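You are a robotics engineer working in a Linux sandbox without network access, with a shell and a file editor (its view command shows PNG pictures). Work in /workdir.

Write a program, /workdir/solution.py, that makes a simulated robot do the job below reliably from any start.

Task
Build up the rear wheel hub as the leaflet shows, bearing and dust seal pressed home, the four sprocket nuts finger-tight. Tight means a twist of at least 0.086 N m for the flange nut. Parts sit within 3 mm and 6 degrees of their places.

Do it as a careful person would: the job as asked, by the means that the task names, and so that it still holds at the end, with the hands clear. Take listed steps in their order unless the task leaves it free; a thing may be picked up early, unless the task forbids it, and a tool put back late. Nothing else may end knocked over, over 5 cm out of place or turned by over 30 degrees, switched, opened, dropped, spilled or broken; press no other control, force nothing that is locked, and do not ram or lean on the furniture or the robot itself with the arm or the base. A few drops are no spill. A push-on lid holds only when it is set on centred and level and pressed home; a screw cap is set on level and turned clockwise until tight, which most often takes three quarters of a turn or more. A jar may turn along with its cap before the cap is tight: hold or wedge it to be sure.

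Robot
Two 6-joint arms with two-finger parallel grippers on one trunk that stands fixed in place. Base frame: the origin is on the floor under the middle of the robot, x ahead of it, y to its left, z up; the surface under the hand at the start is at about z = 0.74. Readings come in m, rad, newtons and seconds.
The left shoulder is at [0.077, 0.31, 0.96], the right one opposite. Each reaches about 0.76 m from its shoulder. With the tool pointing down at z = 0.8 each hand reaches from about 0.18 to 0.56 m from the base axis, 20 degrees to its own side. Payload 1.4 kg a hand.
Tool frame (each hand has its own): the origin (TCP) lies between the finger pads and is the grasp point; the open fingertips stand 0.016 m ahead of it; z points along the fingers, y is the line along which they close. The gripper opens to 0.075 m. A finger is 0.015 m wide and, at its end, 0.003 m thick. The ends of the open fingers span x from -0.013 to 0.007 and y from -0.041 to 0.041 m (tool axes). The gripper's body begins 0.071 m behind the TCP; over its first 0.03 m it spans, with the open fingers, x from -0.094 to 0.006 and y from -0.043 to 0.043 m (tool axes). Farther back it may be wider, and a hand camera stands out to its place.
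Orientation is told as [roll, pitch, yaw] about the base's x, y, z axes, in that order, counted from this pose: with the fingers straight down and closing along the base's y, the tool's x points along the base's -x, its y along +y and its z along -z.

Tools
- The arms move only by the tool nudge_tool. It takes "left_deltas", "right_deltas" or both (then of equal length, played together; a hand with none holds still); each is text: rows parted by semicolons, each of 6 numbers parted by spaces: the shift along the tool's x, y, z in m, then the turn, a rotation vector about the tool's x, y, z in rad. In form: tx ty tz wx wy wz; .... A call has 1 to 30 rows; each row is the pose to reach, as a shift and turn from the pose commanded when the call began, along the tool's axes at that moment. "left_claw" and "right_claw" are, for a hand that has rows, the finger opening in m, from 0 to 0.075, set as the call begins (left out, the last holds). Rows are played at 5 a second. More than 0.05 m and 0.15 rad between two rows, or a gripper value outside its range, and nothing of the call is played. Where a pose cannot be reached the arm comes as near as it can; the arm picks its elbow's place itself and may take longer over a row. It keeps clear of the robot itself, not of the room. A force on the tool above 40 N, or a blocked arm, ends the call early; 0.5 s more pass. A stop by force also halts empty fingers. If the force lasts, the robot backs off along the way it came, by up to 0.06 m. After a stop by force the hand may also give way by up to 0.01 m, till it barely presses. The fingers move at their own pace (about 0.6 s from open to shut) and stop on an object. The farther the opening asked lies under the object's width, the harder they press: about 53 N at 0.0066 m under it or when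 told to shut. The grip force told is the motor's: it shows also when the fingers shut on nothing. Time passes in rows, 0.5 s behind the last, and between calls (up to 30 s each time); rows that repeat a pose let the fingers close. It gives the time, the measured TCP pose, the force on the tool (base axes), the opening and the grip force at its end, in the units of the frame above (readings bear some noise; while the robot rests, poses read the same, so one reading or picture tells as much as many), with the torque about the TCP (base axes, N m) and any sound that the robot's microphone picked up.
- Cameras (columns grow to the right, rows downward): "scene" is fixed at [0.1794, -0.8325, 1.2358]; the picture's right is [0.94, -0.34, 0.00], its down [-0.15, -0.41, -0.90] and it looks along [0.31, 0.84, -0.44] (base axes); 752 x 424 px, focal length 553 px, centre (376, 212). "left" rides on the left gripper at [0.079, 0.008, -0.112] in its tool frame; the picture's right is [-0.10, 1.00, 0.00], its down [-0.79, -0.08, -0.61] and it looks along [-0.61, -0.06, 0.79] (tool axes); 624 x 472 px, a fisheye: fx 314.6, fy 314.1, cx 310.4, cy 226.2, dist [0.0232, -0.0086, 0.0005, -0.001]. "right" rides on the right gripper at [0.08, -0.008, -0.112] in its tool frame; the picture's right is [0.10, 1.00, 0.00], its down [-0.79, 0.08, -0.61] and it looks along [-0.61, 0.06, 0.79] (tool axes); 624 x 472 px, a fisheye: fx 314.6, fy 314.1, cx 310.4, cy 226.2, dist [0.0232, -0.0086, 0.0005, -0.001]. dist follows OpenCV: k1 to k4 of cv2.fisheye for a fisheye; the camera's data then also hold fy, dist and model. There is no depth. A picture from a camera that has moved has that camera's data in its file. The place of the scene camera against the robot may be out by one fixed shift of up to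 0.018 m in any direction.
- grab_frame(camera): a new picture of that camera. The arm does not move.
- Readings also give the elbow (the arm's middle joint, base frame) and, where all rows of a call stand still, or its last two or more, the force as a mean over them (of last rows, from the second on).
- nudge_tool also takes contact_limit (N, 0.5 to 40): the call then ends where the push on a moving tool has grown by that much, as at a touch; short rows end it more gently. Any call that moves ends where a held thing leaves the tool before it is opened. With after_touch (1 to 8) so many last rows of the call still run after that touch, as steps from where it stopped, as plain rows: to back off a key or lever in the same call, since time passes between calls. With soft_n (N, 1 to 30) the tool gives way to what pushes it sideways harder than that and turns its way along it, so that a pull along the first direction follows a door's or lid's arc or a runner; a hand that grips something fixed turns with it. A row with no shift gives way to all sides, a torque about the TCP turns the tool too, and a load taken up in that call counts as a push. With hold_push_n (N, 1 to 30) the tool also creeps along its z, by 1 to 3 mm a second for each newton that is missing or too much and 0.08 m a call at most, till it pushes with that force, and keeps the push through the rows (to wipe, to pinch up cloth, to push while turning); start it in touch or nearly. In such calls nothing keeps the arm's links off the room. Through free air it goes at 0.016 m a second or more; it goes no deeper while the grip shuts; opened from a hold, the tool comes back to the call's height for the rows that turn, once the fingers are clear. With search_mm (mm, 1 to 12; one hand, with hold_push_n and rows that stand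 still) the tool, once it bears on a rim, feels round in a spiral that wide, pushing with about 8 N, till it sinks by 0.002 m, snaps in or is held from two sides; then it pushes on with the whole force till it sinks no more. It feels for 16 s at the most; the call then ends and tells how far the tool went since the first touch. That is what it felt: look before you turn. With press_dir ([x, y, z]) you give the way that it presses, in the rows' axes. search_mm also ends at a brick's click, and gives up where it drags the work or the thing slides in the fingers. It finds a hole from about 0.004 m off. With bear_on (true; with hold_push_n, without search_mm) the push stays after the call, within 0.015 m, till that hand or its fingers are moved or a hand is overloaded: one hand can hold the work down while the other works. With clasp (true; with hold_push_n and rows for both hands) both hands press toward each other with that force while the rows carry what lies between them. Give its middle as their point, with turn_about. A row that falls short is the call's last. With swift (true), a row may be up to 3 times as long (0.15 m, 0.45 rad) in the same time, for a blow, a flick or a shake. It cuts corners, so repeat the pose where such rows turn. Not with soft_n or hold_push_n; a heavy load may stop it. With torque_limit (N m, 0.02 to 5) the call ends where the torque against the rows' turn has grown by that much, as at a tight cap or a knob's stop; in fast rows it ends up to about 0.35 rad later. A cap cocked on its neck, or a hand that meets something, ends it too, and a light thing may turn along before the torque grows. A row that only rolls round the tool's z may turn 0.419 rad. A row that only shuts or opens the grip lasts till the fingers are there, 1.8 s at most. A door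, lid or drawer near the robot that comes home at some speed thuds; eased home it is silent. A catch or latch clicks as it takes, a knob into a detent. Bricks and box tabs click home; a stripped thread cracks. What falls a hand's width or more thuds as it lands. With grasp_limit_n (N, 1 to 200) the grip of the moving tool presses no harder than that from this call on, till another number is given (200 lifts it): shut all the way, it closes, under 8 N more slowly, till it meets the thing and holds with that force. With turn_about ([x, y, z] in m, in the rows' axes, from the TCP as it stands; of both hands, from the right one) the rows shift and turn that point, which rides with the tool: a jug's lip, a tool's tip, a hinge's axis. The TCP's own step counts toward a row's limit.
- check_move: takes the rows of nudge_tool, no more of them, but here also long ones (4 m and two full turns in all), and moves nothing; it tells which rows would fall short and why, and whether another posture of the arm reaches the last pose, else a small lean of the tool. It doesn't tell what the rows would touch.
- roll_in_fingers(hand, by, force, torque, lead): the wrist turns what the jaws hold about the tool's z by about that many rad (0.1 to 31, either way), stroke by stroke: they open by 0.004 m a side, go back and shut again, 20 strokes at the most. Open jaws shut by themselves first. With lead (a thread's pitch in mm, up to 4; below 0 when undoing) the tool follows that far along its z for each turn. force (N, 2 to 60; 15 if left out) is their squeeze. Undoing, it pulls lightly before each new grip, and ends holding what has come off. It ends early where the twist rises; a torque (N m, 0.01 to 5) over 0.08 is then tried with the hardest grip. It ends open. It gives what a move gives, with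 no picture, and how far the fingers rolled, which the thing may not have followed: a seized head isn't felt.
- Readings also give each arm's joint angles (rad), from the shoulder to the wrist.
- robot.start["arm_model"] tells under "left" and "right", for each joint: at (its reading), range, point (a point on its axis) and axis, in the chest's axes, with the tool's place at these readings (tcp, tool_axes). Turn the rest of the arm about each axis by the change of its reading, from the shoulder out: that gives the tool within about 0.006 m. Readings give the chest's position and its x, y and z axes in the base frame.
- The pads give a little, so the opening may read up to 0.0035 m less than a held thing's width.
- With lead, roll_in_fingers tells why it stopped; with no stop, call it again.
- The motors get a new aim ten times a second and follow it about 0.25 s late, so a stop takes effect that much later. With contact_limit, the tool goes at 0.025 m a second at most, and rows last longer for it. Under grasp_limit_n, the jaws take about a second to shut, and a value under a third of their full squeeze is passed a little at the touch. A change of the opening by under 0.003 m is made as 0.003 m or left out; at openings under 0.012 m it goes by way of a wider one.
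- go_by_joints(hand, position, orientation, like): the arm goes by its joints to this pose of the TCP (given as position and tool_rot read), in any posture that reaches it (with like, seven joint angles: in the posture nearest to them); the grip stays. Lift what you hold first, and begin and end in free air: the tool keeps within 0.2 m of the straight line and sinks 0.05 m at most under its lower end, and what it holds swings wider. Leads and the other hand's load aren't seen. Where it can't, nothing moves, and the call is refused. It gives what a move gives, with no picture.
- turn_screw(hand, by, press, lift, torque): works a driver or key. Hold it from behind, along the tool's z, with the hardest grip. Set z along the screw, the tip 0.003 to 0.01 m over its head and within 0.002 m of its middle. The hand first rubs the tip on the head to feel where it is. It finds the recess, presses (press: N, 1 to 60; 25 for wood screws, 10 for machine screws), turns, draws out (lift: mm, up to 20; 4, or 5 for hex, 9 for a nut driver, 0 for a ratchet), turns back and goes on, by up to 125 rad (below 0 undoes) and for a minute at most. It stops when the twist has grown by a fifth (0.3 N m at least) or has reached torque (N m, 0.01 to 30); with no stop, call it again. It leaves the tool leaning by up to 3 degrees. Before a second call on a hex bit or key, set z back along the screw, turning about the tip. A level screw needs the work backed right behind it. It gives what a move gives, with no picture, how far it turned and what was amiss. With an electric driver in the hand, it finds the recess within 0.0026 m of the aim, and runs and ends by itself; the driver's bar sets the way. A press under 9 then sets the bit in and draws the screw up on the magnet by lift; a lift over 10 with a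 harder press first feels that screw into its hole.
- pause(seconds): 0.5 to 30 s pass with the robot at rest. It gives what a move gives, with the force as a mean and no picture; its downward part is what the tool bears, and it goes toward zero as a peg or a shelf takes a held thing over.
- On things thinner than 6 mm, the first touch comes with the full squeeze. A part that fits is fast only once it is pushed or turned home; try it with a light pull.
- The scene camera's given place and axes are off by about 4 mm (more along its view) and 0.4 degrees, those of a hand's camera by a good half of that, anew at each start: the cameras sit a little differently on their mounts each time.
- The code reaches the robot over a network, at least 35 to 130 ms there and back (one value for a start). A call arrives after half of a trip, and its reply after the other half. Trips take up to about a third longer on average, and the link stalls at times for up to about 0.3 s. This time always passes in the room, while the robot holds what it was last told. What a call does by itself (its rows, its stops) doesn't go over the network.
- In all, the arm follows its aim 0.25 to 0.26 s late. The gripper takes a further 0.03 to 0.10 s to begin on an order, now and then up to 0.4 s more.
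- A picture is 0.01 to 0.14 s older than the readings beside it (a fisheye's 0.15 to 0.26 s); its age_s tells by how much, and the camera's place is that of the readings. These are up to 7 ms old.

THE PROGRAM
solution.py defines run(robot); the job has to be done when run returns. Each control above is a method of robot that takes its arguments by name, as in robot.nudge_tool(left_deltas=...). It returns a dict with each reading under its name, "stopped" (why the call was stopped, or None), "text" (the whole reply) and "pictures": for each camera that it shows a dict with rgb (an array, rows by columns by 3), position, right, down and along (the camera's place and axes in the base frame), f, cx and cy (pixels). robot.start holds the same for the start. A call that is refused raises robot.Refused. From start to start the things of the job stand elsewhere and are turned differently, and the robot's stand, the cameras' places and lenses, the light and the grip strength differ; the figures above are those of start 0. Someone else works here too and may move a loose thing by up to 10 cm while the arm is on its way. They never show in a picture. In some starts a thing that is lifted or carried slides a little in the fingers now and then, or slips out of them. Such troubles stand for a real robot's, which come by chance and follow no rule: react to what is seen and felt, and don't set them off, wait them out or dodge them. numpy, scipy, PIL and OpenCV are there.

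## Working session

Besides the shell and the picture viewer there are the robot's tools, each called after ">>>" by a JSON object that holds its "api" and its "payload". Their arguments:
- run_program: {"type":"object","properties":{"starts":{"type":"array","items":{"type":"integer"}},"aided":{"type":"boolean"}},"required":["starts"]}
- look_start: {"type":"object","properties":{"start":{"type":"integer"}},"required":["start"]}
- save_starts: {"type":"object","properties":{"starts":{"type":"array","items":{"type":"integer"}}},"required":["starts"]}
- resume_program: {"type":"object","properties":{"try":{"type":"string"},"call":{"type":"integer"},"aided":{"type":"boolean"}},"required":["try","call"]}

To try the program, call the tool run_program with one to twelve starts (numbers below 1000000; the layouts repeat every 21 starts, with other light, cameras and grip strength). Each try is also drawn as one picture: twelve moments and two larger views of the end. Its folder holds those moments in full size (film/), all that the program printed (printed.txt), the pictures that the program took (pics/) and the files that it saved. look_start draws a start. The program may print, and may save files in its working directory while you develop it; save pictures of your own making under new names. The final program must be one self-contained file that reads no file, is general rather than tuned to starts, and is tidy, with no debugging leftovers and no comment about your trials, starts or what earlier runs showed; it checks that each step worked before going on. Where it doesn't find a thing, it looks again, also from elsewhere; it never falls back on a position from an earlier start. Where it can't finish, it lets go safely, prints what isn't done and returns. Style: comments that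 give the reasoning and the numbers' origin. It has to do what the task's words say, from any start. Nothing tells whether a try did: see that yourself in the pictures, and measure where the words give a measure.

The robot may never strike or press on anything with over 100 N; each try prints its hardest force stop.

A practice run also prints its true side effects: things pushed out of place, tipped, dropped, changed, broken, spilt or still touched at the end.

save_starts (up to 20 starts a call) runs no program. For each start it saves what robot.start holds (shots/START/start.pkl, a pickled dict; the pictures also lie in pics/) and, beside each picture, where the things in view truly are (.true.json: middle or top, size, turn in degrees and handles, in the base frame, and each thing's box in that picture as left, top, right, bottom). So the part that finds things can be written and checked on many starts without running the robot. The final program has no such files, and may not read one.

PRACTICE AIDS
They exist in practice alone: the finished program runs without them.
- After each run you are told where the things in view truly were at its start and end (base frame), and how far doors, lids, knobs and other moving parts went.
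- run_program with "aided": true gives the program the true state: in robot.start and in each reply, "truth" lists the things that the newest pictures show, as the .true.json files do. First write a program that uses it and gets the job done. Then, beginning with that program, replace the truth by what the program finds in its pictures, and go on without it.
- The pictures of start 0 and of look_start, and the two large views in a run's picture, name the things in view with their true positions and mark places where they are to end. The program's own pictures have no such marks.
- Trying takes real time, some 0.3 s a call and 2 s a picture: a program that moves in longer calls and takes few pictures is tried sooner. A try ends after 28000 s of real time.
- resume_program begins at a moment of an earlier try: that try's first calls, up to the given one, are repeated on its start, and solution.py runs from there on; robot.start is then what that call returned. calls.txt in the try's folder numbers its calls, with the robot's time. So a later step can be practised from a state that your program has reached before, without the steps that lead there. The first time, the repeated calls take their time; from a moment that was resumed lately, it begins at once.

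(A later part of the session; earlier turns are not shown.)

```bash
cd /workdir; cat src/f_hand.py
```

```text
# ---------------------------------------------------------------- a hand at work

GAP = 14 * MM                    # how much wider than a part the fingers stand when they go down over it
SHUT = 13 * MM                   # an opening at which the fingers hide little and don't yet count as a grip
RAKE = 0.06                      # how far a part is drawn that no grip reaches
# Points on the fingers (which move out by half the opening), and on rail, wrist and camera, in the tool's frame.
FINGER_POINTS = np.array([(x, side * thick, 16 - rise) for side in (-1, 1)
                          for rise, thick in ((0, 3), (6, 4), (13, 5.5), (25, 7.5), (45, 15.5), (62, 22))
                          for x in np.linspace(6, -6.5 - 0.88 * rise, 3 + (rise > 20))]) * MM
BODY_POINTS = np.array([*itertools.product((6, -25, -60, -94), (-46, -15, 15, 46), (-68,)),
                        *itertools.product((-94,), (-45, 0, 45), (-54, -100)),
                        *itertools.product((-79, -9), (-35, 35), (-170, -240)),
                        *itertools.product((75, 97), (-16, 16), (-110, -132))]) * MM
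# The wrist's motor stands out on the far side, and doesn't roll with the tool. These points count from the wrist.
MOTOR_POINTS = np.array([*itertools.product((-60, -110), (-30, 30), (-30, 35))]) * MM


class Setback(Exception):
    """A step didn't go as planned. It can be tried again."""


class Hand(Arm):
    def __init__(self, robot, side, readings, bench):
        super().__init__(robot, side, readings, bench.hear)
        self.bench, self.berth = bench, tool_pose((0.25, 0.42 * np.sign(SHOULDERS[side][1]), 0.97), 0)
        # What it holds, the pose of that in the tool's frame, and the opening.
        self.part, self.grip, self.width = None, None, 0.0
        # What friction leaves an arrival short by, where the last one was, and how many there were in a row.
        self.trim, self.arrival, self.arrivals = np.zeros(6), np.eye(4), 0
        self.tried = []              # the tool's poses for the grips of this step so far

    # -- what can be reached, and how easily

    def range(self, places):
        return length(places[..., :2] - self.foot(self.errors)[:2, 3])

    def outline(self, opening):
        """Points on the hand, and on what it holds, in the tool's frame; also for a list of openings."""
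        points = np.vstack([FINGER_POINTS, BODY_POINTS]
                           + ([apply(self.grip, self.part.kind.hull)] if self.part else []))
        outward = np.zeros_like(points)
        outward[:len(FINGER_POINTS), 1] = np.sign(FINGER_POINTS[:, 1]) / 2
        return points + np.multiply.outer(opening, outward)

    def clearance(self, poses, opening, *but):
        points = apply(poses, self.outline(opening))
        heights = np.split(points[..., 2] - TABLE, np.cumsum([len(FINGER_POINTS), len(BODY_POINTS)]), -1)
        tips, body = heights[0].min(axis=-1), heights[1].min(axis=-1)
        unrolled = Rotation.from_rotvec(-self.solve(poses)[..., 5:] * UP).as_matrix()
        motor = apply(poses, MOTOR_POINTS @ np.swapaxes(unrolled, -1, -2) - (ASIDE, 0, REACH))
        # The fingertips may come right down to the bench.
        return np.minimum(self.bench.clearance(np.concatenate([points, motor], -2), *but),
                          np.where(tips > -MM, body, tips))

    def effort(self, poses, opening, lift, *but):
        """A cost for each of the tool's poses, in radians of lean; infinite if it, or `lift` above it, can't be had."""
        slack = np.minimum(self.slack(poses), self.slack(shift(z=lift) @ poses))
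        room = np.zeros(slack.shape)
        room[slack > 0] = self.clearance(poses[slack > 0], np.broadcast_to(opening, slack.shape)[slack > 0], *but)
        cost = (abs(self.solve(poses)[..., 4:]) @ (0.15, 0.05)
                + 1.5 * np.maximum(0.2 - slack, 0) + 40 * np.maximum(12 * MM - room, 0))
        return np.where(room > 2 * MM, cost, np.inf)

    def blinded(self, poses, *but):
        """Whether, at each of the tool's poses, a part stands between the camera and the fingertips."""
        sight = np.linspace((0, 0, TIPS), self.given_mount[:3, 3], 8)[2:-1]
        return self.bench.clearance(apply(poses, sight), *but) < 0.01

    def digs(self, poses, opening, relief):
        """How deep, at each of the tool's poses, the hand would have to go into what lies beneath it."""
        points = apply(poses, self.outline(opening))
        return np.maximum(lookup(relief, points) - points[..., 2], 0).max(axis=-1)

    def repeats(self, poses):
        """How often a grip has been tried within 0.015 m or 0.3 rad of each of the tool's poses."""
        return sum(np.linalg.norm((poses - pose) * (0.035, 0.035, 0.035, 1), axis=(-2, -1)) < 0.015
                   for pose in self.tried)

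    def within_reach(self, pose):
        """The pose, drawn back toward the shoulder as far as need be."""
        out = (pose[:3, 3] - SHOULDERS[self.side]) * [1, 1, 0]
        poses = np.array([shift(*-out / length(out) * back) @ pose for back in np.arange(0, 0.1, 2 * MM)])
        return poses[np.minimum(self.slack(poses), 0).argmax()]

    def vantages(self, point, distances, swings, rolls=(0,), favoured=0.0):
        """The free poses from which the camera sees a point above the fingers, the least contorted first."""
        ahead, poses, costs = heading(point - SHOULDERS[self.side]), [], []
        for distance, swing, roll, lean in itertools.product(distances, swings, rolls, np.arange(-0.1, 0.9, 0.1)):
            axes = tool_pose((0, 0, 0), ahead + swing, lean) @ turn(z=roll)
            sighted = self.given_mount[:3, 3] + distance * np.array([-0.35, 0, 0.94])
            poses.append(shift(*point - apply(axes, sighted)) @ axes)
            costs.append(abs(lean) + (abs(swing - favoured) if favoured else 0.4 * abs(swing)))
        poses = np.array(poses)[np.argsort(costs)]
        high = poses[:, 2, 3] > TABLE + HUB.height + 0.03
        return poses[high & (self.slack(poses) > 0.05) & (self.clearance(poses, 0.075) > 0.03)]

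    # -- moving

    def give(self, joints, force, point=(0, 0, 0)):
        """How far past their place the soft joints have to be aimed to exert this force at a point of the tool."""
        joints = joints + joint_errors(joints, self.errors)
        lever = forward(joints)[:3, :3] @ point
        return jacobian(joints).T @ np.r_[force, np.cross(lever, force)] / STIFFNESS

    def aim_for(self, pose):
        joints = self.solve(moved(pose, self.trim))
        return joints + (self.give(joints, self.part.kind.weight * UP, self.grip[:3, 3]) if self.part else 0)

    def slipped(self):
        return bool(self.part) and abs(self.opening() - self.width) > 5 * MM

    def move(self, path, claw=None, **options):
        stop = self.play(path, claw, **options)
        if self.slipped():
            raise Setback(f"the {self.part.kind.name} slipped out of the fingers")
        if stop:
            raise Setback(stop)

    def work_jaws(self, claw, rows=4, squeeze=200):
        """Opens or shuts the fingers. Their jolt can read as a force that stops the call; then a second follows."""
        if self.play([self.aim] * rows, claw, grasp_limit_n=squeeze):
            self.move([self.aim] * rows, claw)

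    def through(self, aims, pace):
        path = []
        for aim in aims:
            path += self.rows_to(aim, pace, path[-1] if path else None)
        return path

    def climb(self, pose, height):
        """Poses that lead straight up from this one until hand and load are above `height`."""
        rise = height - apply(pose, self.outline(self.opening()))[:, 2].min()
        return [pose] + [self.within_reach(shift(z=z) @ pose)
                         for z in np.linspace(0, rise, int(np.ceil(max(rise, 0) / 0.02)) + 1)[1:]]

    def rise(self, height=None):
        poses = self.climb(self.pose(), height or self.bench.skyline() + 0.02)[1:]
        if poses:
            self.move(self.through(map(self.aim_for, poses), 0.02))
        if self.adrift:
            self.anchor()

    def travel(self, pose, claw=None, rest=1):
        """Goes up, across and down to a pose, high enough to clear everything on the way."""
        opening = max(self.opening(), claw or 0)
        for height in self.bench.skyline() + np.array([0.02, 0.04, 0.07, 0.11]):
            down = self.climb(pose, height)[::-1]
            across = self.rows_to(self.solve(down[0]), 0.015, self.solve(self.climb(self.pose(), height)[-1]))
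            if self.clearance(self.true_pose(np.array(across)), opening).min() > 0.012:
                break
        else:
            raise Setback("no clear way for the hand")
        self.rise(height)
        path = self.through(map(self.aim_for, down[:1] + down), 0.025 if self.part else 0.035)
        self.move(path + path[-1:] * rest, claw)

    def arrive(self, pose):
        """Comes to a pose with every joint turning its usual way, so that friction stops it equally short each time."""
        if self.slack(pose) < -0.15:
            raise Setback("the hand doesn't reach that far")
        joints, aim = self.solve(pose), self.aim_for(pose)
        axes, drop = turn(z=joints[0])[:3, :3], 12 * MM
        run_up = np.r_[axes @ (-drop * abs(pose[:2, 2] @ axes[:2, 0]), 0, drop), axes @ (2 * DEG, 0, 0)]
        run = joints - self.solve(moved(pose, run_up))
        run[5] = run[5] if abs(run[5]) > 0.015 else 0.02
        self.move(self.rows_to(aim - run, 0.02) + [aim - run * left for left in (1, 0.65, 0.35, 0.15, 0, 0)])
        LOG("arrive", self, pose)
        # Each arrival also has a chance error of about 1 mm, so the trim is a mean over those at one place.
        self.arrivals = self.arrivals + 1 if length(offset(self.arrival, pose)[:3]) < 0.06 else 1
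        self.arrival, bound = pose, spread(6, 8, 1.5, 1.5)
        self.trim = np.clip(self.trim + offset(self.pose(), pose) / min(self.arrivals + 0.4, 3.5), -bound, bound)

    def creep(self, *poses, pace=3 * MM):
        """Moves slowly through these poses, and keeps whatever push the arm has."""
        lead = self.aim - self.joints()
        path = self.through([self.solve(pose) + lead for pose in poses], pace)
        self.move(path + path[-1:])

    def bear(self, down, x=0.0, y=0.0):
        """Pushes down, and to the side, with so many newtons beside the weight of what is held."""
        joints = self.joints()
        path = self.rows_to(joints + self.give(joints, np.array([x, y, -down])), 0.015)
        return self.play(path + path[-1:] * 2)

    def look_at(self, point, distances, swing=0.0):
        """Looks at a point from the first of these distances that can be had, swung round it by about `swing`."""
        for distance in distances:
            poses = self.vantages(np.array(point), [distance], (0, -0.4, 0.4, -0.8, 0.8), favoured=swing)
            if len(poses):
                self.travel(poses[0], None if self.part else SHUT, rest=4)
                return self.look()
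        raise Setback("no pose to look from")

    def parked(self):
        return length(self.pose()[:3, 3] - self.berth[:3, 3]) < 0.05

    def park(self):
        if not self.parked():
            self.travel(self.berth)

    # -- taking and letting go

    def sight(self, part, pixels):
        """Looks at a loose part, unless others hide it."""
        view = self.look()
        if pixels > 15 and self.bench.rectify(view, part):
            raise Setback(f"the {part.kind.name} lies otherwise than it seemed to")
        hidden = view.hidden(apply(part.pose, part.shape.points), self.bench.around(part.pose, part)).mean() > 0.4
        # From close by, fingers and glare spoil the match. Jammed in the hub a part may hardly match at all.
        least = 0 if part.jammed else DOUBTFUL - 0.12 * (pixels < 10)
        if not hidden and self.bench.resight(view, part, pixels) < least:
            self.bench.lose(part)
            raise Setback(f"the {part.kind.name} isn't where it was")
        return view

    def take(self, part, grasp, width):
        """Grips a part, with the tool at `grasp` in its frame. Each look, from nearer, corrects the next move."""
        def above(lift):
            return shift(z=lift) @ part.pose @ grasp

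        def still_possible():
            if part.level == TABLE and np.isinf(self.effort(above(0)[None], claw, 0.02, part)[0]):
                raise Setback(f"the {name} has to be taken another way")

        self.tried.append(above(0))
        name, claw = part.kind.name, min(width + GAP, 0.075)
        depth = part.shape.height - apply(grasp, (0, 0, TIPS))[2]
        hover = self.within_reach(above(max(depth + 0.03, 0.05)))
        self.travel(hover, claw, rest=0)
        self.arrive(hover)
        self.bench.review(self.sight(part, 20), part)
        still_possible()
        self.arrive(self.within_reach(above(depth + 9 * MM)))
        self.sight(part, 8)
        still_possible()
        for tolerance in np.array([1.2, 1.5, 2, 3]) * MM:
            self.arrive(above(0))
            miss = offset(self.sight(part, 4).tool, above(0))
            LOG("miss", miss)
            if length(miss[:2]) < 1.3 * tolerance and abs(miss[2]) < tolerance * (1 + (part.shape.height > 0.02) / 2):
                break
        else:
            raise Setback(f"the fingers don't get round the {name}")
        self.work_jaws(0, 7, part.kind.squeeze)
        # The pads give by up to 3.5 mm, and rubber by more.
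        if not -6.5 * MM < self.opening() - width < 3 * MM:
            # It may have been flicked away. Jammed in the hub it stays, to be tried from another side.
            if not part.jammed:
                self.bench.lose(part)
            raise Setback(f"the grip on the {name} is {self.opening() / MM:.1f} mm wide")
        view = self.look()
        fit = view.fit(part.kind.gripped, part.pose, spread(2, 0.7, 0.2 + 200 * part.kind.radius ** 2, 5),
                       self.bench.around(part.pose, part), reach=5)
        self.bench.parts.remove(part)
        self.part, self.grip, self.width = part, inverse(view.tool) @ fit.pose, self.opening()
        LOG("grip", self, view, fit, grasp)

    def let_go(self, pose):
        """Opens the fingers a little; the part is then taken to be at `pose`."""
        part, self.part = self.part, None
        part.pose = pose
        self.bench.parts.append(part)
        self.work_jaws(max(self.width + 0.01, 0.015))
        return part

    def carry_over(self, goal):
        """Carries the held part to above a goal, and looks."""
        pose = self.climb(goal @ inverse(self.grip), self.bench.skyline() + 0.012)[-1]
        self.travel(pose, rest=0)
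        self.arrive(pose)
        return self.look()

    def see_held(self, view, *near):
        """Takes the part's pose in the fingers from a view: it may have slid."""
        kind, guess = self.part.kind, view.tool @ self.grip
        if kind is DAMPERS:
            # Its curved sides let a damper turn and ride up as it is squeezed, or as it meets a rib.
            doubt, yaws, gain = spread(1.2, 1.8, 0.7, 3), (0, -0.1, 0.1, -0.2, 0.2), 0.04
        else:
            # A picture tells little of a small part's range and tilt: they are let be unless it has clearly shifted.
            doubt, yaws, gain = spread(0.3, 0.3, 0.2 + 300 * kind.radius ** 2, 2), (0,), 0.12
        fit = view.fit(kind.gripped, guess, doubt, near, reach=4)
        if fit.match < SURE + 0.05:
            starts = [view.slide(kind.gripped, guess @ turn(z=yaw), 16, near) for yaw in yaws]
            shifted = best_fit(view.fit(kind.gripped, start, doubt * [1, 1, 1, 3, 3, 2], near, reach=7)
                               for start in starts)
            fit = shifted if shifted.match > fit.match + gain else fit
        self.grip = inverse(view.tool) @ fit.pose
        LOG("held", self, view, fit, guess)
        return fit

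    def set_down(self, goal):
        """Stands the held part on the bench."""
        self.see_held(self.carry_over(goal))
        self.arrive(shift(z=6 * MM) @ goal @ inverse(self.grip))
        self.creep(shift(z=-2 * MM) @ goal @ inverse(self.grip))
        self.bear(0.5)
        part = self.let_go(levelled(self.pose() @ self.grip, TABLE))
        part.level, part.jammed = TABLE, False
        self.rise()

    def drag(self, goal):
        """Slides the held part along the bench."""
        start = self.pose() @ self.grip
        run = offset(start, goal) * [1, 1, 0, 0, 0, 1]
        way = [moved(start, run * share) @ inverse(self.grip) for share in np.linspace(0, 1, 12)[1:]]
        self.creep(*way, pace=8 * MM)
        self.creep(way[-1])
        self.bear(0)
        part = self.let_go(self.pose() @ self.grip)
        self.rise()
        if part.level > TABLE:
            # It has come down from what it leaned on.
            self.bench.lose(part)
        else:
            self.sight(part, 15)

    def tip_out(self, goal):
        """Lets go of the held part just over the bench, to fall as it will, and draws the fingers back."""
        self.carry_over(goal)
        pose = goal @ inverse(self.grip)
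        self.arrive(shift(z=8 * MM) @ pose)
        self.arrive(pose)
        self.bench.lose(self.let_go(goal))
        self.creep(self.within_reach(shift(z=5 * MM) @ self.pose() @ shift(z=-0.04)), pace=5 * MM)
        self.rise()

    def rake(self, part):
        """Draws a part from beyond any grip. Returns whether there was a way.

        Rolled on its side, the open hand lies almost flat, with its lower finger on the part's top.
        """
        ahead, claw = heading(part.pose[:3, 3] - SHOULDERS[self.side]), 0.05
        points = apply(inverse(upright(part.pose[:3, 3], ahead)) @ part.pose, part.shape.points)
        # Reaching over the far edge, the slanting finger hooks the part; short of it there is only friction.
        edge = points[abs(points[:, 1]) < max(abs(points[:, 1]).min() + MM, 7 * MM), 0].max() + 4 * MM
        choices = list(itertools.product(np.arange(edge, -3 * MM, -2 * MM), np.arange(0.8, 1.4, 0.03), (-1, 1)))
        # The fingertips stand 0.24 rad off the wrist's axis. Swung by as much, they reach farthest.
        poses = np.array([turn(z=ahead) @ tool_pose((out, 0, part.shape.height), -0.24 * side, lean)
                          @ turn(z=side * np.pi / 2) @ shift(y=side * (claw / 2 + 3 * MM), z=-TIPS)
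                          for out, lean, side in choices])
        back = turn(z=ahead) @ shift(-RAKE) @ turn(z=-ahead)
        costs = sum(self.effort(way @ shift(*part.pose[:3, 3]) @ poses, claw, 0.02, part) for way in (np.eye(4), back))
        costs += np.array(choices) @ (-150, 1, 0)
        track = np.linspace(part.pose[:2, 3], (back @ part.pose)[:2, 3], 8)
        if np.isinf(costs.min()) or self.bench.gaps(track, part).min() < part.kind.radius:
            return False

        def above(lift):
            return shift(*part.pose[:3, 3] + lift * UP) @ poses[costs.argmin()]

        LOG("rake", part.kind.name, np.array(choices[costs.argmin()]), self.range(part.pose[:2, 3]))
        self.travel(self.within_reach(above(0.03)), claw, rest=0)
        for lift in (0.02, 8 * MM, 5 * MM):
            self.arrive(self.within_reach(above(lift)))
            LOG("miss", offset(self.pose(), above(lift)))
            self.sight(part, 15)
        self.creep(shift(z=-8 * MM) @ self.pose())
        self.bear(3)
        start = self.pose()
        self.creep(*[shift(*back[:3, 3] * share) @ start for share in np.linspace(0, 1, 7)[1:]])
        part.pose = back @ part.pose
        self.bench.lose(part)
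        self.rise()
        return True
```

```bash
cd /workdir; cat src/e_bench.py
```

```text
# ---------------------------------------------------------------- the kinds of parts

ALL_TURNS = np.array([turn(z=yaw) for yaw in np.arange(24) * 15 * DEG])
TILTS = np.array([turn(x, y) for x, y in itertools.product(np.linspace(-0.8, 0.8, 21), repeat=2)])
LEANS = tuple(np.arange(14) * 0.07)       # at 0.91 rad the camera comes down to the bench
SURE, DOUBTFUL = 0.6, 0.4        # shares of a shape's edges that match: on bare wood about 0.2 do
DRAB = ("plain", "grey", "black")
TIPS = 16 * MM                   # from the TCP to the fingertips


def round_grips(radius, z, width, angles, at=0):
    """Grips (x, y, height of the fingertips, yaw, width) that close along a radius of a circle about (at, 0)."""
    return [(at + radius * np.cos(a), radius * np.sin(a), z, a + side * np.pi / 2, width) for a in angles
            for side in (-1, 1)]


class Kind:
    """A sort of part.

    It looks alike in `turns` places round its axis (0: in all), and `discs` (x, y, radius, top) cover it. Its `weight`
    and the `squeeze` that it bears are in newtons; it lies `rest` millimetres over the bench.
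    """

    def __init__(self, name, shape, colour, grips, count=1, turns=0, discs=None, rough=(), weight=0.3,
                 rest=0, squeeze=200):
        self.name, self.shape, self.colour, self.count, self.turns = name, shape, colour, count, turns
        self.grips, self.rough, self.weight, self.rest, self.squeeze = grips, list(rough), weight, rest * MM, squeeze
        self.discs = np.array(discs or [(0, 0, shape.radius / MM, shape.height / MM)]) * MM
        self.radius = (length(self.discs[:, :2]) + self.discs[:, 2]).max()
        self.sort, self.postures, self.flips, self.sure = self, [self], [], SURE
        # How it looks in the fingers, and how far they may lean to lift it.
        self.gripped, self.leans = shape, LEANS
        self.hull = np.vstack([arc(radius, z, at=(x, y))[::3, :3] * MM for x, y, radius, top in self.discs / MM
                               for z in (0, top)])

    def may_fall(self, rotation, turns, discs, grips, flips, sure=SURE):
        """Adds a way to lie. Let go after one of the rotations `flips` (degrees, best first), it is nearer upright."""
        shape = Shape([self.shape.sharp], self.shape.solid, self.shape.barrels, self.shape.set_on_bench(rotation))
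        # Where the proper grips are out of reach, it is brought nearer by any grip across its middle.
        rough = [(0, 0, grips[0][2], yaw, np.ptp(apply(turn(z=-yaw), shape.points)[:, 1]) / MM, 1.0)
                 for yaw in ROUND[::3]]
        fallen = Kind(self.name, shape, self.colour, grips, turns=turns, discs=discs, squeeze=min(self.squeeze, 20),
                      rough=[grip for grip in rough if grip[4] < 60])
        fallen.sort, fallen.flips = self, [shape.set_on_bench(turn(*np.multiply(flip, DEG))) for flip in flips]
        fallen.sure = sure
        self.postures.append(fallen)

    def yaws(self):
        """The turns to start a fit from: so close that the part's rim moves by 7 mm from one to the next."""
        return np.arange(0, 2 * np.pi / self.turns - 0.01, min(7 * MM / self.radius, 20 * DEG)) if self.turns else [0.0]

    def likenesses(self):
        """The turns that leave the part as it is."""
        return ALL_TURNS[::len(ALL_TURNS) // self.turns if self.turns else 1]

    def askew(self, pose):
        """Whether a part at this pose can't be taken to stand level. The rack may tilt its sprocket."""
        return self.rest or pose[2, 2] < np.cos(4 * DEG)

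    def doubt(self, pose, across):
        """How far a part may be from where it is thought to be."""
        return spread(across, 3, 3, 6) if self.askew(pose) else spread(across, 1.5, 0.4, 8)

    def settled(self, pose, relief):
        """Where a part comes to rest that is let down at this pose: it tilts as long as that lowers its middle."""
        across, middle = np.linspace(-self.radius, self.radius, 21), self.shape.height / 2
        body = np.array([*itertools.product(across, across, np.linspace(0.3 * MM, 2 * middle - 0.3 * MM, 5))])
        if self.sort.radius < 0.015:
            # A stocky part lies flat in one of its ways.
            return levelled(pose, np.median(lookup(relief, apply(pose, body * 0.7))))
        poses = shift(*apply(pose, middle * UP)) @ TILTS @ upright(-middle * UP, yaw_of(pose))
        points = apply(poses, body[self.shape.contains(body)])
        lifts = (lookup(relief, points) - points[..., 2]).max(axis=1)
        best = (lifts + 0.15 * self.radius * length(TILTS[:, :2, 2])).argmin()
        return shift(z=lifts[best]) @ poses[best]

    @functools.cache
    def grasps(self, leans, rough):
        """The tool's poses in the part's frame, with the width, the lean and a cost for each."""
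        grasps = []
        for (x, y, z, yaw, width, *cost), lean in itertools.product(self.grips + self.rough * rough, leans):
            # The more the fingers lean, the more it is a corner, 6 mm off the axis, that grips and that is lowest.
            corner = 5.4 * np.sin(lean)
            tips = tool_pose(np.array([x, y, z + (6 - abs(corner)) * abs(np.sin(lean))]) * MM, yaw, lean)
            grasps.append((tips @ shift(x=-corner * MM, z=-TIPS), width * MM, lean, abs(lean) + sum(cost)))
        return [np.array(column) for column in zip(*grasps)]


ROUND, HALF_ROUND, QUARTERS = np.arange(36) * 10 * DEG, np.arange(18) * 10 * DEG, np.arange(4) * 90 * DEG
# The hub is drawn along by its wall, clear of the ribs and above the flange.
HUBS = Kind("hub", HUB, "grey", round_grips(58.4, 54, 4.2, np.add.outer(QUARTERS, np.arange(25, 66, 10) * DEG).ravel()),
            turns=4, discs=[(0, 0, 72, 50.3), (0, 0, 60.5, 62)], weight=0)
CARRIERS = Kind("carrier", CARRIER, "grey", round_grips(0, 27, 51.6, QUARTERS[:2]), turns=4,
                discs=[(0, 0, 58, 24), (0, 0, 49, 41)], weight=4.7)
# The sprocket is wider than the fingers open, so they take it between bore and rim. It lies on a rack.
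SPROCKETS = Kind("sprocket", SPROCKET, "black", round_grips(49.7, 1, 47.7, np.arange(16) * 22.5 * DEG), turns=4,
                 discs=[(0, 0, 74, 6)], weight=6.2, rest=9)
SPROCKETS.leans = LEANS[:3]      # leaning more, only the fingertips' corners hold the thin plate
# A damper is taken lightly, since it squashes, and across its middle, where it hangs level. Failing that it is taken
# by one lobe; out of reach, askew; at worst from corner to corner, which mostly just spins it round.
DAMPERS = Kind("damper", DAMPER, "black",
               round_grips(39.3, 14, 31.5, [0], -POCKET)
               + [(*grip, 0.35) for grip in round_grips(40, 15, 30.6, (-0.41, 0.41), -POCKET)],
               count=4, turns=1, squeeze=15, discs=[(1, 17.5, 21, 22), (1, -17.5, 21, 22)],
               rough=[(x, y, 12, yaw + skew, width, 0.45)
                      for x, y, _, yaw, width in round_grips(40, 0, 31, (-0.5, -0.3, 0.3, 0.5), -POCKET)
                      for skew in (-0.15, 0, 0.15)]
               + [(-7.5, side * 10.3, 12, side * 67 * DEG + yaw, 58, 1.1) for side in (-1, 1)
                  for yaw in QUARTERS[1::2]])
DAMPERS.gripped = damper_shape(0.98)
# The bearing is taken high up. Let go less than 3 mm deep in its seat, it may tip and jam.
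BEARINGS = Kind("bearing", BEARING, "red", round_grips(0, 8.5, 36.6, HALF_ROUND))
# The seal is soft; held by its wall it stays round.
SEALS = Kind("seal", SEAL, "green", round_grips(16, 2.5, 8, ROUND), squeeze=12)
TUBES = Kind("tube", TUBE, "black", round_grips(0, 21, 18.9, HALF_ROUND))
COLLARS = Kind("collar", COLLAR, "plain", round_grips(0, 12, 22.4, HALF_ROUND))
NUTS = Kind("nut", NUT, "brass", round_grips(0, 4.5, 13, np.arange(3) * np.pi / 3), count=4, turns=6, squeeze=30)
NUTS.sure = 0.53                 # its edges are faint on the wood, but nothing else has its colour
# Large parts come first, so that no small one is made out in a piece of a large one.
KINDS = [HUBS, CARRIERS, SPROCKETS, DAMPERS, BEARINGS, SEALS, TUBES, COLLARS, NUTS]
# The carrier with sprocket, nuts and seal fixed to it is lifted by the 6 mm of its boss that stand out.
UNITS = Kind("carrier", UNIT, "black", round_grips(0, 31.8, 51.6, QUARTERS[:2]), turns=4,
             discs=[(0, 0, 74, 30.3), (0, 0, 54, 42.3)], weight=11.5)
UNITS.leans = LEANS[:2]

# How a part may lie that has slipped out of the fingers. Taken with the fingers leaning one way and let go with them
# leaning the other, it turns by a right angle or so; the rest it falls by itself, or it takes a second go.
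FLIP_LEANS = tuple(np.arange(-8, 14) * 0.07)
TUBES.may_fall(turn(y=90 * DEG), 2, [(x, 0, 12.6, 19) for x in (-8.5, 8.5)],
               [(x, 0, 3, yaw, 18.9) for x in (-6, 0) for yaw in (0, np.pi)],
               [(0, 85, 0), (0, 74, 0)])
COLLARS.may_fall(turn(y=90 * DEG), 2, [(0, 0, 15.5, 22.4)],
                 [(x, 0, 5, yaw, 22.4) for x in (0, 3) for yaw in (0, np.pi)],
                 [(0, -80, 0), (0, -66, 0)], sure=0.5)
NUTS.may_fall(turn(y=100 * DEG), 1, [(0, 0, 10, 17)], [(x, 0, 3, yaw, 15.5) for x in (0, 2) for yaw in (0, np.pi)],
              [(0, -85, 0), (0, -70, 0)], sure=0.53)
NUTS.may_fall(turn(y=np.pi), 6, [(0, 0, 8.6, 12)], [(0, 0, 5, yaw, 17) for yaw in (0, np.pi)], [(0, 85, 0), (0, 68, 0)])
# Upside down, a damper is taken by one lobe and stood on the other. From its outer or inner side or either end,
# it is tipped toward its bridge.
DAMPERS.may_fall(turn(y=np.pi), 1, [(0, 17.5, 21, 22), (0, -17.5, 21, 22)],
                 round_grips(40, 13, 30.6, (np.pi - 0.5, np.pi + 0.5), POCKET),
                 [angle * np.array([side * np.cos(0.5), -np.sin(0.5), 0]) for angle in (105, 95, 85)
                  for side in (-1, 1)])
for SPIN, TOP, PLACES in ((0, 36, (-14, 14)), (180, 36, (-14, 14)), (135, 52, (-13,)), (-135, 52, (13,))):
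    DAMPERS.may_fall(turn(y=90 * DEG) @ turn(z=SPIN * DEG), 1, [(0, y, 16, TOP) for y in (-20, 0, 20)],
                     [(0, y, TOP - 16, yaw, 22) for y in PLACES for yaw in QUARTERS[1::2]],
                     [(0, -55, 0), (0, -45, 0)], sure=0.68)


class Part:
    def __init__(self, kind, pose):
        self.kind, self.shape, self.pose, self.level = kind, kind.shape, pose, TABLE
        self.fitted, self.fast = False, False        # whether it is in its place, and whether it holds there
        self.jammed = False                          # whether it is still to be taken out of that place

    def discs(self):
        """Rows of x, y, radius and the height of the top, on the bench."""
        tops = apply(self.pose, self.kind.discs[:, [0, 1, 3]])
        return np.c_[tops[:, :2], self.kind.discs[:, 2], tops[:, 2]]


# ---------------------------------------------------------------- the bench and what lies on it

CELL = 2.5 * MM
GRID = np.stack(np.meshgrid(np.arange(0.2, 0.96, CELL), np.arange(-0.7, 0.7, CELL), indexing="ij"), -1)


def disc(radius):
    return cv2.getStructuringElement(cv2.MORPH_ELLIPSE, (2 * round(radius / CELL) + 1,) * 2)


def lookup(chart, points):
    cells = np.clip(np.round((points[..., :2] - GRID[0, 0]) / CELL).astype(int), 0, np.array(chart.shape) - 1)
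    return chart[cells[..., 0], cells[..., 1]]


def largest_patch(mask):
    """The convex hull of a mask's largest patch."""
    count, patches, sizes, _ = cv2.connectedComponentsWithStats(mask)
    hull = np.zeros_like(mask)
    if count > 1:
        cv2.fillConvexPoly(hull, cv2.convexHull(cv2.findNonZero(np.uint8(patches == 1 + sizes[1:, -1].argmax()))), 1)
    return hull


def stencil(kind, yaw):
    """Weights that count the cells under a part for it and those just round it against it."""
    half = round(kind.radius / CELL) + 5
    inside = np.zeros((2 * half + 1,) * 2, np.uint8)
    corners = np.round(apply(turn(z=yaw), kind.hull)[:, 1::-1] / CELL * 16).astype(np.int32) + 16 * half
    cv2.fillConvexPoly(inside, cv2.convexHull(corners), 1, shift=4)
    inside, around = cv2.erode(inside, disc(CELL)), cv2.dilate(inside, disc(4 * CELL)) - inside
    return inside / inside.sum() - 0.7 * around / around.sum()


class Bench:
    def __init__(self):
        self.kinds, self.parts = KINDS, []
        self.lost = []                               # kinds and last places of parts that have yet to be looked for
        self.dropped = set()                         # the kinds of which one may have fallen over
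        self.hints = []                              # places where something was seen that may be a missing part
        # How far each cell lies inside the bench's free top; until that is seen, inside what both hands reach.
        self.margin = np.min((0.24, 0.35) - abs(GRID - (0.54, 0)), axis=-1)
        # The leaflet's ends in y and its foot as a polynomial in y. Until it is seen, it is taken to be near and wide.
        self.leaflet = -1.0, 1.0, [0.0, 0.62]

    def all(self, kind):
        return [part for part in self.parts if part.kind.sort is kind]

    def missing(self):
        return [kind for kind in self.kinds if len(self.all(kind)) < kind.count]

    def hear(self, sound):
        """A push fit snaps as it takes and pops as it lets go. It is the bearing that pops; it may snap back."""
        for part in self.all(SEALS) * (sound == "snap") + self.all(BEARINGS):
            if part.fitted and part.fast != (sound == "snap"):
                part.fast = not part.fast
                break

    def unite(self, carrier):
        """Takes the carrier and all that sits on it for one loose part."""
        united = {part.kind for part in self.parts if part.fitted} - {HUBS, TUBES, BEARINGS, DAMPERS}
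        self.kinds = [UNITS] + [kind for kind in self.kinds if kind not in united]
        self.parts = [part for part in self.parts if part is carrier or part.kind not in united]
        carrier.kind, carrier.shape, carrier.fitted, carrier.jammed = UNITS, UNIT, False, True

    def around(self, pose, *but):
        """The parts, as (shape, pose), that are near enough to hide something at this pose."""
        return [(part.shape, part.pose) for part in self.parts
                if part not in but and length(part.pose[:2, 3] - pose[:2, 3]) < part.kind.radius + 0.1]

    def votes(self, views, colour, z, farthest, *but):
        """For each cell at height z: how many views show it in this colour, and how many free of known parts."""
        shown, seen = np.zeros((2, *GRID.shape[:2]), np.float32)
        for view in views:
            unexplained = np.uint8(view.past_hand)
            for part in set(self.parts) - set(but):
                corners = np.int32(np.round(view.project(apply(part.pose, part.kind.hull))))
                cv2.fillConvexPoly(unexplained, cv2.convexHull(corners), 0)
            unexplained = cv2.erode(unexplained, np.ones((7, 7)))
            pixels = np.float32(view.project(np.dstack([GRID, np.full(GRID.shape[:2], z)])))
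            near = length(GRID - view.eye[:2]) < farthest
            shown += near * cv2.remap(unexplained * view.colours[colour], pixels, None, cv2.INTER_NEAREST)
            seen += near * cv2.remap(unexplained, pixels, None, cv2.INTER_NEAREST)
        return shown, seen

    def best_views(self, views, kind, pose, *but):
        """The views that show most of a part at this pose, the best first."""
        shown = []
        for view in views:
            if view.in_frame(view.project(apply(pose, kind.hull))).mean() > 0.75:
                free = view.seen_edges(kind.shape, pose, self.around(pose, *but))
                whole = view.seen_edges(kind.shape, pose, (), past_hand=False)
                extents = [view.trace(edges, pose)[3].sum() for edges in (free, whole)]
                if extents[0] > 0.6 * extents[1]:
                    shown.append((extents[0], view))
        return [view for _, view in sorted(shown, key=lambda pair: -pair[0])]

    def refine(self, view, shape, guess, doubt, pixels, *but, yaws=(0,), reach=5):
        """The best fit of a shape within so many pixels of `guess`, from a start at each of these further turns."""
        others, fits = self.around(guess, *but), []
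        for yaw in yaws:
            start = guess @ turn(z=yaw)
            # The slide gives a direction; the range is that which departs least from the guess, above all in height.
            ray = view.slide(shape, start, pixels, others)[:3, 3] - view.eye
            weighted = ray / doubt[:3] ** 2
            start = rigid(start[:3, :3], view.eye + ray * (weighted @ (guess[:3, 3] - view.eye)) / (weighted @ ray))
            fits.append(view.fit(shape, start, doubt, others, reach))
        return best_fit(fits)

    def patches(self, views, kind, height=0.0):
        """Where a patch of this kind's colour and size stands out, as (score, pose), the likeliest first.

        On the bench the known parts are left out; at a height over it they are the background.
        """
        level, beneath = TABLE + (height or kind.rest), self.parts if height else []
        colour = "grey" if height and kind.colour == "plain" else kind.colour
        shown, seen = self.votes(views, colour, level + kind.shape.height / 2, 0.45, *beneath)
        # Floor and leaflet are grey and black too: along their borders nothing stands out.
        share = np.where(self.margin > 0, shown / (seen + 0.3), colour in DRAB)
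        yaws = kind.yaws()[::2] if kind.turns == 1 else [0.0]
        scores = np.array([cv2.filter2D(share, -1, stencil(kind, yaw)) for yaw in yaws])
        scores *= (self.margin > 0) & (self.gaps(GRID, *beneath) > 0.5 * kind.discs[0, 2])
        while scores.max() > 0.28:
            index, *cell = np.unravel_index(scores.argmax(), scores.shape)
            yield scores.max(), upright((*GRID[tuple(cell)], level), yaws[index])
            scores *= length(GRID - GRID[tuple(cell)]) > (0.02 if height else max(kind.radius, 0.02))

    def identify(self, views, kinds, guess, *but):
        """The part, of one of these kinds, that best explains two views near `guess`, and how well it matches."""
        found = []
        for view in self.best_views(views, kinds[0], guess, *but)[:2]:
            for kind in kinds:
                # A damper's patch tells which way it lies, though not which is its front; unless it stands on end.
                lengthwise = kind.sort is DAMPERS and kind.shape.height < 0.04
                yaws = np.add.outer([0, np.pi], [-0.2, 0, 0.2]).ravel() if lengthwise else kind.yaws()
                pixels = 24 if kind.shape.height > 0.04 else 12
                found.append(self.refine(view, kind.shape, guess, kind.doubt(guess, 8), pixels, *but, yaws=yaws))
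                # The straight outline of a fallen part also fits into corners between other things.
                core = apply(found[-1].pose, (kind.shape.points + kind.shape.points.mean(axis=0)) / 2)
                if kind.flips and view.shows(kind.colour, core) < 0.55:
                    found[-1].match /= 2
        if not found:
            return None, 0
        fits = np.reshape(found, (-1, len(kinds))).T
        evidence = [sum(fit.extent * (fit.match - kind.sure + 0.2) for fit in each) for kind, each in zip(kinds, fits)]
        best = best_fit(fits[np.argmax(evidence)])
        LOG("identify", views, kinds, guess, fits, evidence)
        return Part(kinds[np.argmax(evidence)], best.pose), best.match

    def search(self, views):
        """Adds the missing parts that these views show."""
        self.hints = []
        for kind in self.missing():
            for score, guess in itertools.islice(self.patches(views, kind), 6 if kind.radius > 0.03 else 20):
                # The more ways a part may lie, the sooner something else fits: only a clear patch may be a fallen part.
                postures = kind.postures if kind in self.dropped and score > 0.4 else [kind]
                part, match = self.identify(views, postures, guess)
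                LOG("patch", kind.name, guess[:2, 3], float(score), float(match))
                # Along the bench's edge the floor passes for a grey or black part, but not for a coloured one.
                free = (part and lookup(self.margin, part.pose[:2, 3]) >= 3 * MM * (kind.colour in DRAB)
                        and self.gaps(part.pose[:2, 3]) > 0.5 * kind.discs[0, 2])
                if free and match > part.kind.sure:
                    self.parts.append(part)
                elif lookup(self.margin, guess[:2, 3]) > 0.015:
                    self.hints.append((score, kind, guess[:2, 3]))
                if kind not in self.missing():
                    break

    def search_aloft(self, views, kind, place, least):
        """Adds and returns a part that lies or leans on others near a place, if it matches by at least so much."""
        def new(pose):
            return (length(pose[:2, 3] - place) < kind.radius + 0.09
                    and all(length(other.pose[:2, 3] - pose[:2, 3]) > 0.012 for other in self.all(kind)))

        relief, guesses = self.relief(), []
        for height in np.arange(0.01, relief.max() - TABLE + 0.01, 0.015):
            for score, guess in itertools.islice(self.patches(views, kind, height), 7):
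                pose = kind.settled(guess, relief)
                if abs(pose[2, 3] - guess[2, 3]) < 0.012 and pose[2, 3] > TABLE + 2 * MM and new(pose):
                    guesses.append((score, pose))
        for score, pose in sorted(guesses, key=lambda pair: -pair[0])[:8]:
            # A better place gives a better tilt, and that a better place.
            for _ in range(3):
                part, _ = self.identify(views, kind.postures, pose)
                pose = part.kind.settled(part.pose, relief) if part else pose
            if part and new(pose):
                part.level, part.pose = max(pose[2, 3], TABLE + MM), part.pose if part.kind.askew(pose) else pose
                matches = [self.resight(view, part, 8) for view in views]
                LOG("aloft", part, float(score), matches, views)
                if np.mean(matches) > least and min(matches) > DOUBTFUL + 0.1:
                    self.parts.append(part)
                    return part
        return None

    def resight(self, view, part, pixels):
        """Takes a loose part's place from this view. Returns how well it matched there."""
        kind = part.kind
        guess = part.pose if kind.askew(part.pose) else levelled(part.pose, part.level)
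        yaws = [0]
        if kind.sort is NUTS and pixels > 5:
            yaws = np.array([0, -20, 20]) * DEG      # its flats show only from close by
        elif kind.turns == 4 and pixels > 12:
            yaws = QUARTER_TURN                      # a large part may have turned as it was dragged
        fit = self.refine(view, part.shape, guess, kind.doubt(guess, 0.4 * pixels), pixels, part, yaws=yaws)
        if fit.match > DOUBTFUL:
            part.pose = fit.pose if kind.askew(guess) else levelled(fit.pose, fit.pose[2, 3])
        LOG("sight", part, view, fit.match, guess)
        return fit.match

    def rectify(self, view, part):
        """From afar a small part may seem to lie in another way. Returns whether this close view puts that right."""
        sort = part.kind.sort
        if sort in self.dropped and sort.radius < 0.02 and part.level == TABLE:
            other, match = self.identify([view], sort.postures, part.pose, part)
            if match > DOUBTFUL + 0.05 and other.kind is not part.kind:
                part.kind, part.shape, part.pose = other.kind, other.shape, other.pose
                return True
        return False

    def lose(self, part):
        self.parts.remove(part)
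        self.lost.append((part.kind.sort, part.pose[:2, 3]))
        self.dropped.add(part.kind.sort)

    def review(self, view, *but):
        """Checks the loose parts near the hand, and strikes out those that are no longer where they were."""
        for part in [part for part in self.parts if not part.fitted and part.level == TABLE and part not in but]:
            near = length(part.pose[:2, 3] - view.tool[:2, 3]) < 0.1 + part.kind.radius
            if near and self.best_views([view], part.kind, part.pose, part):
                if self.resight(view, part, 12) < DOUBTFUL - 0.07:
                    self.lose(part)

    def discs(self, *but):
        return np.vstack([np.zeros((0, 4))] + [part.discs() for part in self.parts if part not in but])

    def gaps(self, places, *but):
        """How far these places lie from the nearest part."""
        gaps = (length(places[..., :2] - (x, y)) - radius for x, y, radius, _ in self.discs(*but))
        return functools.reduce(np.minimum, gaps, 1.0)

    def obstacles(self, *but):
        """The parts' discs, and one for each lost part, which may lie on top of its neighbours."""
        discs = self.discs(*but)
        for kind, place in self.lost:
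            tops = discs[length(discs[:, :2] - place) < discs[:, 2] + kind.radius, 3]
            discs = np.vstack([discs, (*place, kind.radius + 0.02, tops.max(initial=TABLE) + kind.shape.height)])
        return discs

    def relief(self, *but):
        """The height of the bench, or of the parts on it, at each cell."""
        relief = np.full(GRID.shape[:2], TABLE)
        for part in set(self.parts) - set(but):
            near = length(GRID - part.pose[:2, 3]) < part.kind.radius
            for z in np.arange(part.pose[2, 3] + 0.5 * MM, part.discs()[:, 3].max() + MM, MM):
                inside = part.shape.contains(apply(inverse(part.pose), np.insert(GRID[near], 2, z, axis=1)))
                relief[near] = np.maximum(relief[near], inside * (z + 0.5 * MM))
        return relief

    def chart(self, views):
        """Finds the bench's top from where the views show wood, and on it the leaflet from where they show paper."""
        wood, seen = self.votes(views, "wood", TABLE, 0.6)
        paper, _ = self.votes(views, "grey", TABLE, 0.6)
        top = largest_patch(cv2.erode(np.uint8(wood > 0.6 * seen), disc(CELL)))
        paper = top * (paper > 0.5 * seen) * (wood < 0.15 * seen)
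        for operation, radius in ((cv2.MORPH_CLOSE, 0.005), (cv2.MORPH_OPEN, 0.015), (cv2.MORPH_CLOSE, 0.04)):
            paper = cv2.morphologyEx(paper, operation, disc(radius))
        paper = largest_patch(paper)
        if paper.any():
            # Of the leaning leaflet only the foot is seen where it is.
            columns = np.flatnonzero(paper.any(axis=0))
            x, y = GRID[paper.argmax(axis=0)[columns], columns].T
            foot = np.polyfit(y[len(y) // 5:-len(y) // 5], x[len(y) // 5:-len(y) // 5], 1)
            ends = y[x < np.polyval(foot, y) + 0.03]
            self.leaflet = ends.min(), ends.max(), foot
        # No finger reaches 0.8 m from its shoulder.
        reached = np.max([0.8 - length(GRID - shoulder[:2]) for shoulder in SHOULDERS.values()], axis=0)
        self.margin = np.min([cv2.distanceTransform(top, cv2.DIST_L2, 5) * CELL, reached,
                              self.off_leaflet(np.dstack([GRID, np.full(top.shape, TABLE)]))], axis=0)

    def off_leaflet(self, points):
        """How far points are from the leaflet. It leans back by some 30 degrees; 24 are allowed for."""
        right, left, foot = self.leaflet
        x, y, z = np.moveaxis(points, -1, 0)
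        beside, before = np.maximum(right - y, y - left), 0.91 * (np.polyval(foot, y) + 0.45 * (z - TABLE) - x)
        return np.maximum(beside, before) - 4 * MM

    def clearance(self, points, *but):
        """For each set of points: how near it comes to the leaflet or a part."""
        least = self.off_leaflet(points).min(axis=-1)
        for x, y, radius, top in self.obstacles(*but):
            gaps = np.maximum(length(points[..., :2] - (x, y)) - radius, points[..., 2] - top)
            least = np.minimum(least, gaps.min(axis=-1))
        return least

    def skyline(self):
        """The height of the highest part; that of the hub, if it is yet to be found."""
        return max(TABLE + HUB.height, self.obstacles()[:, 3].max(initial=0))
```

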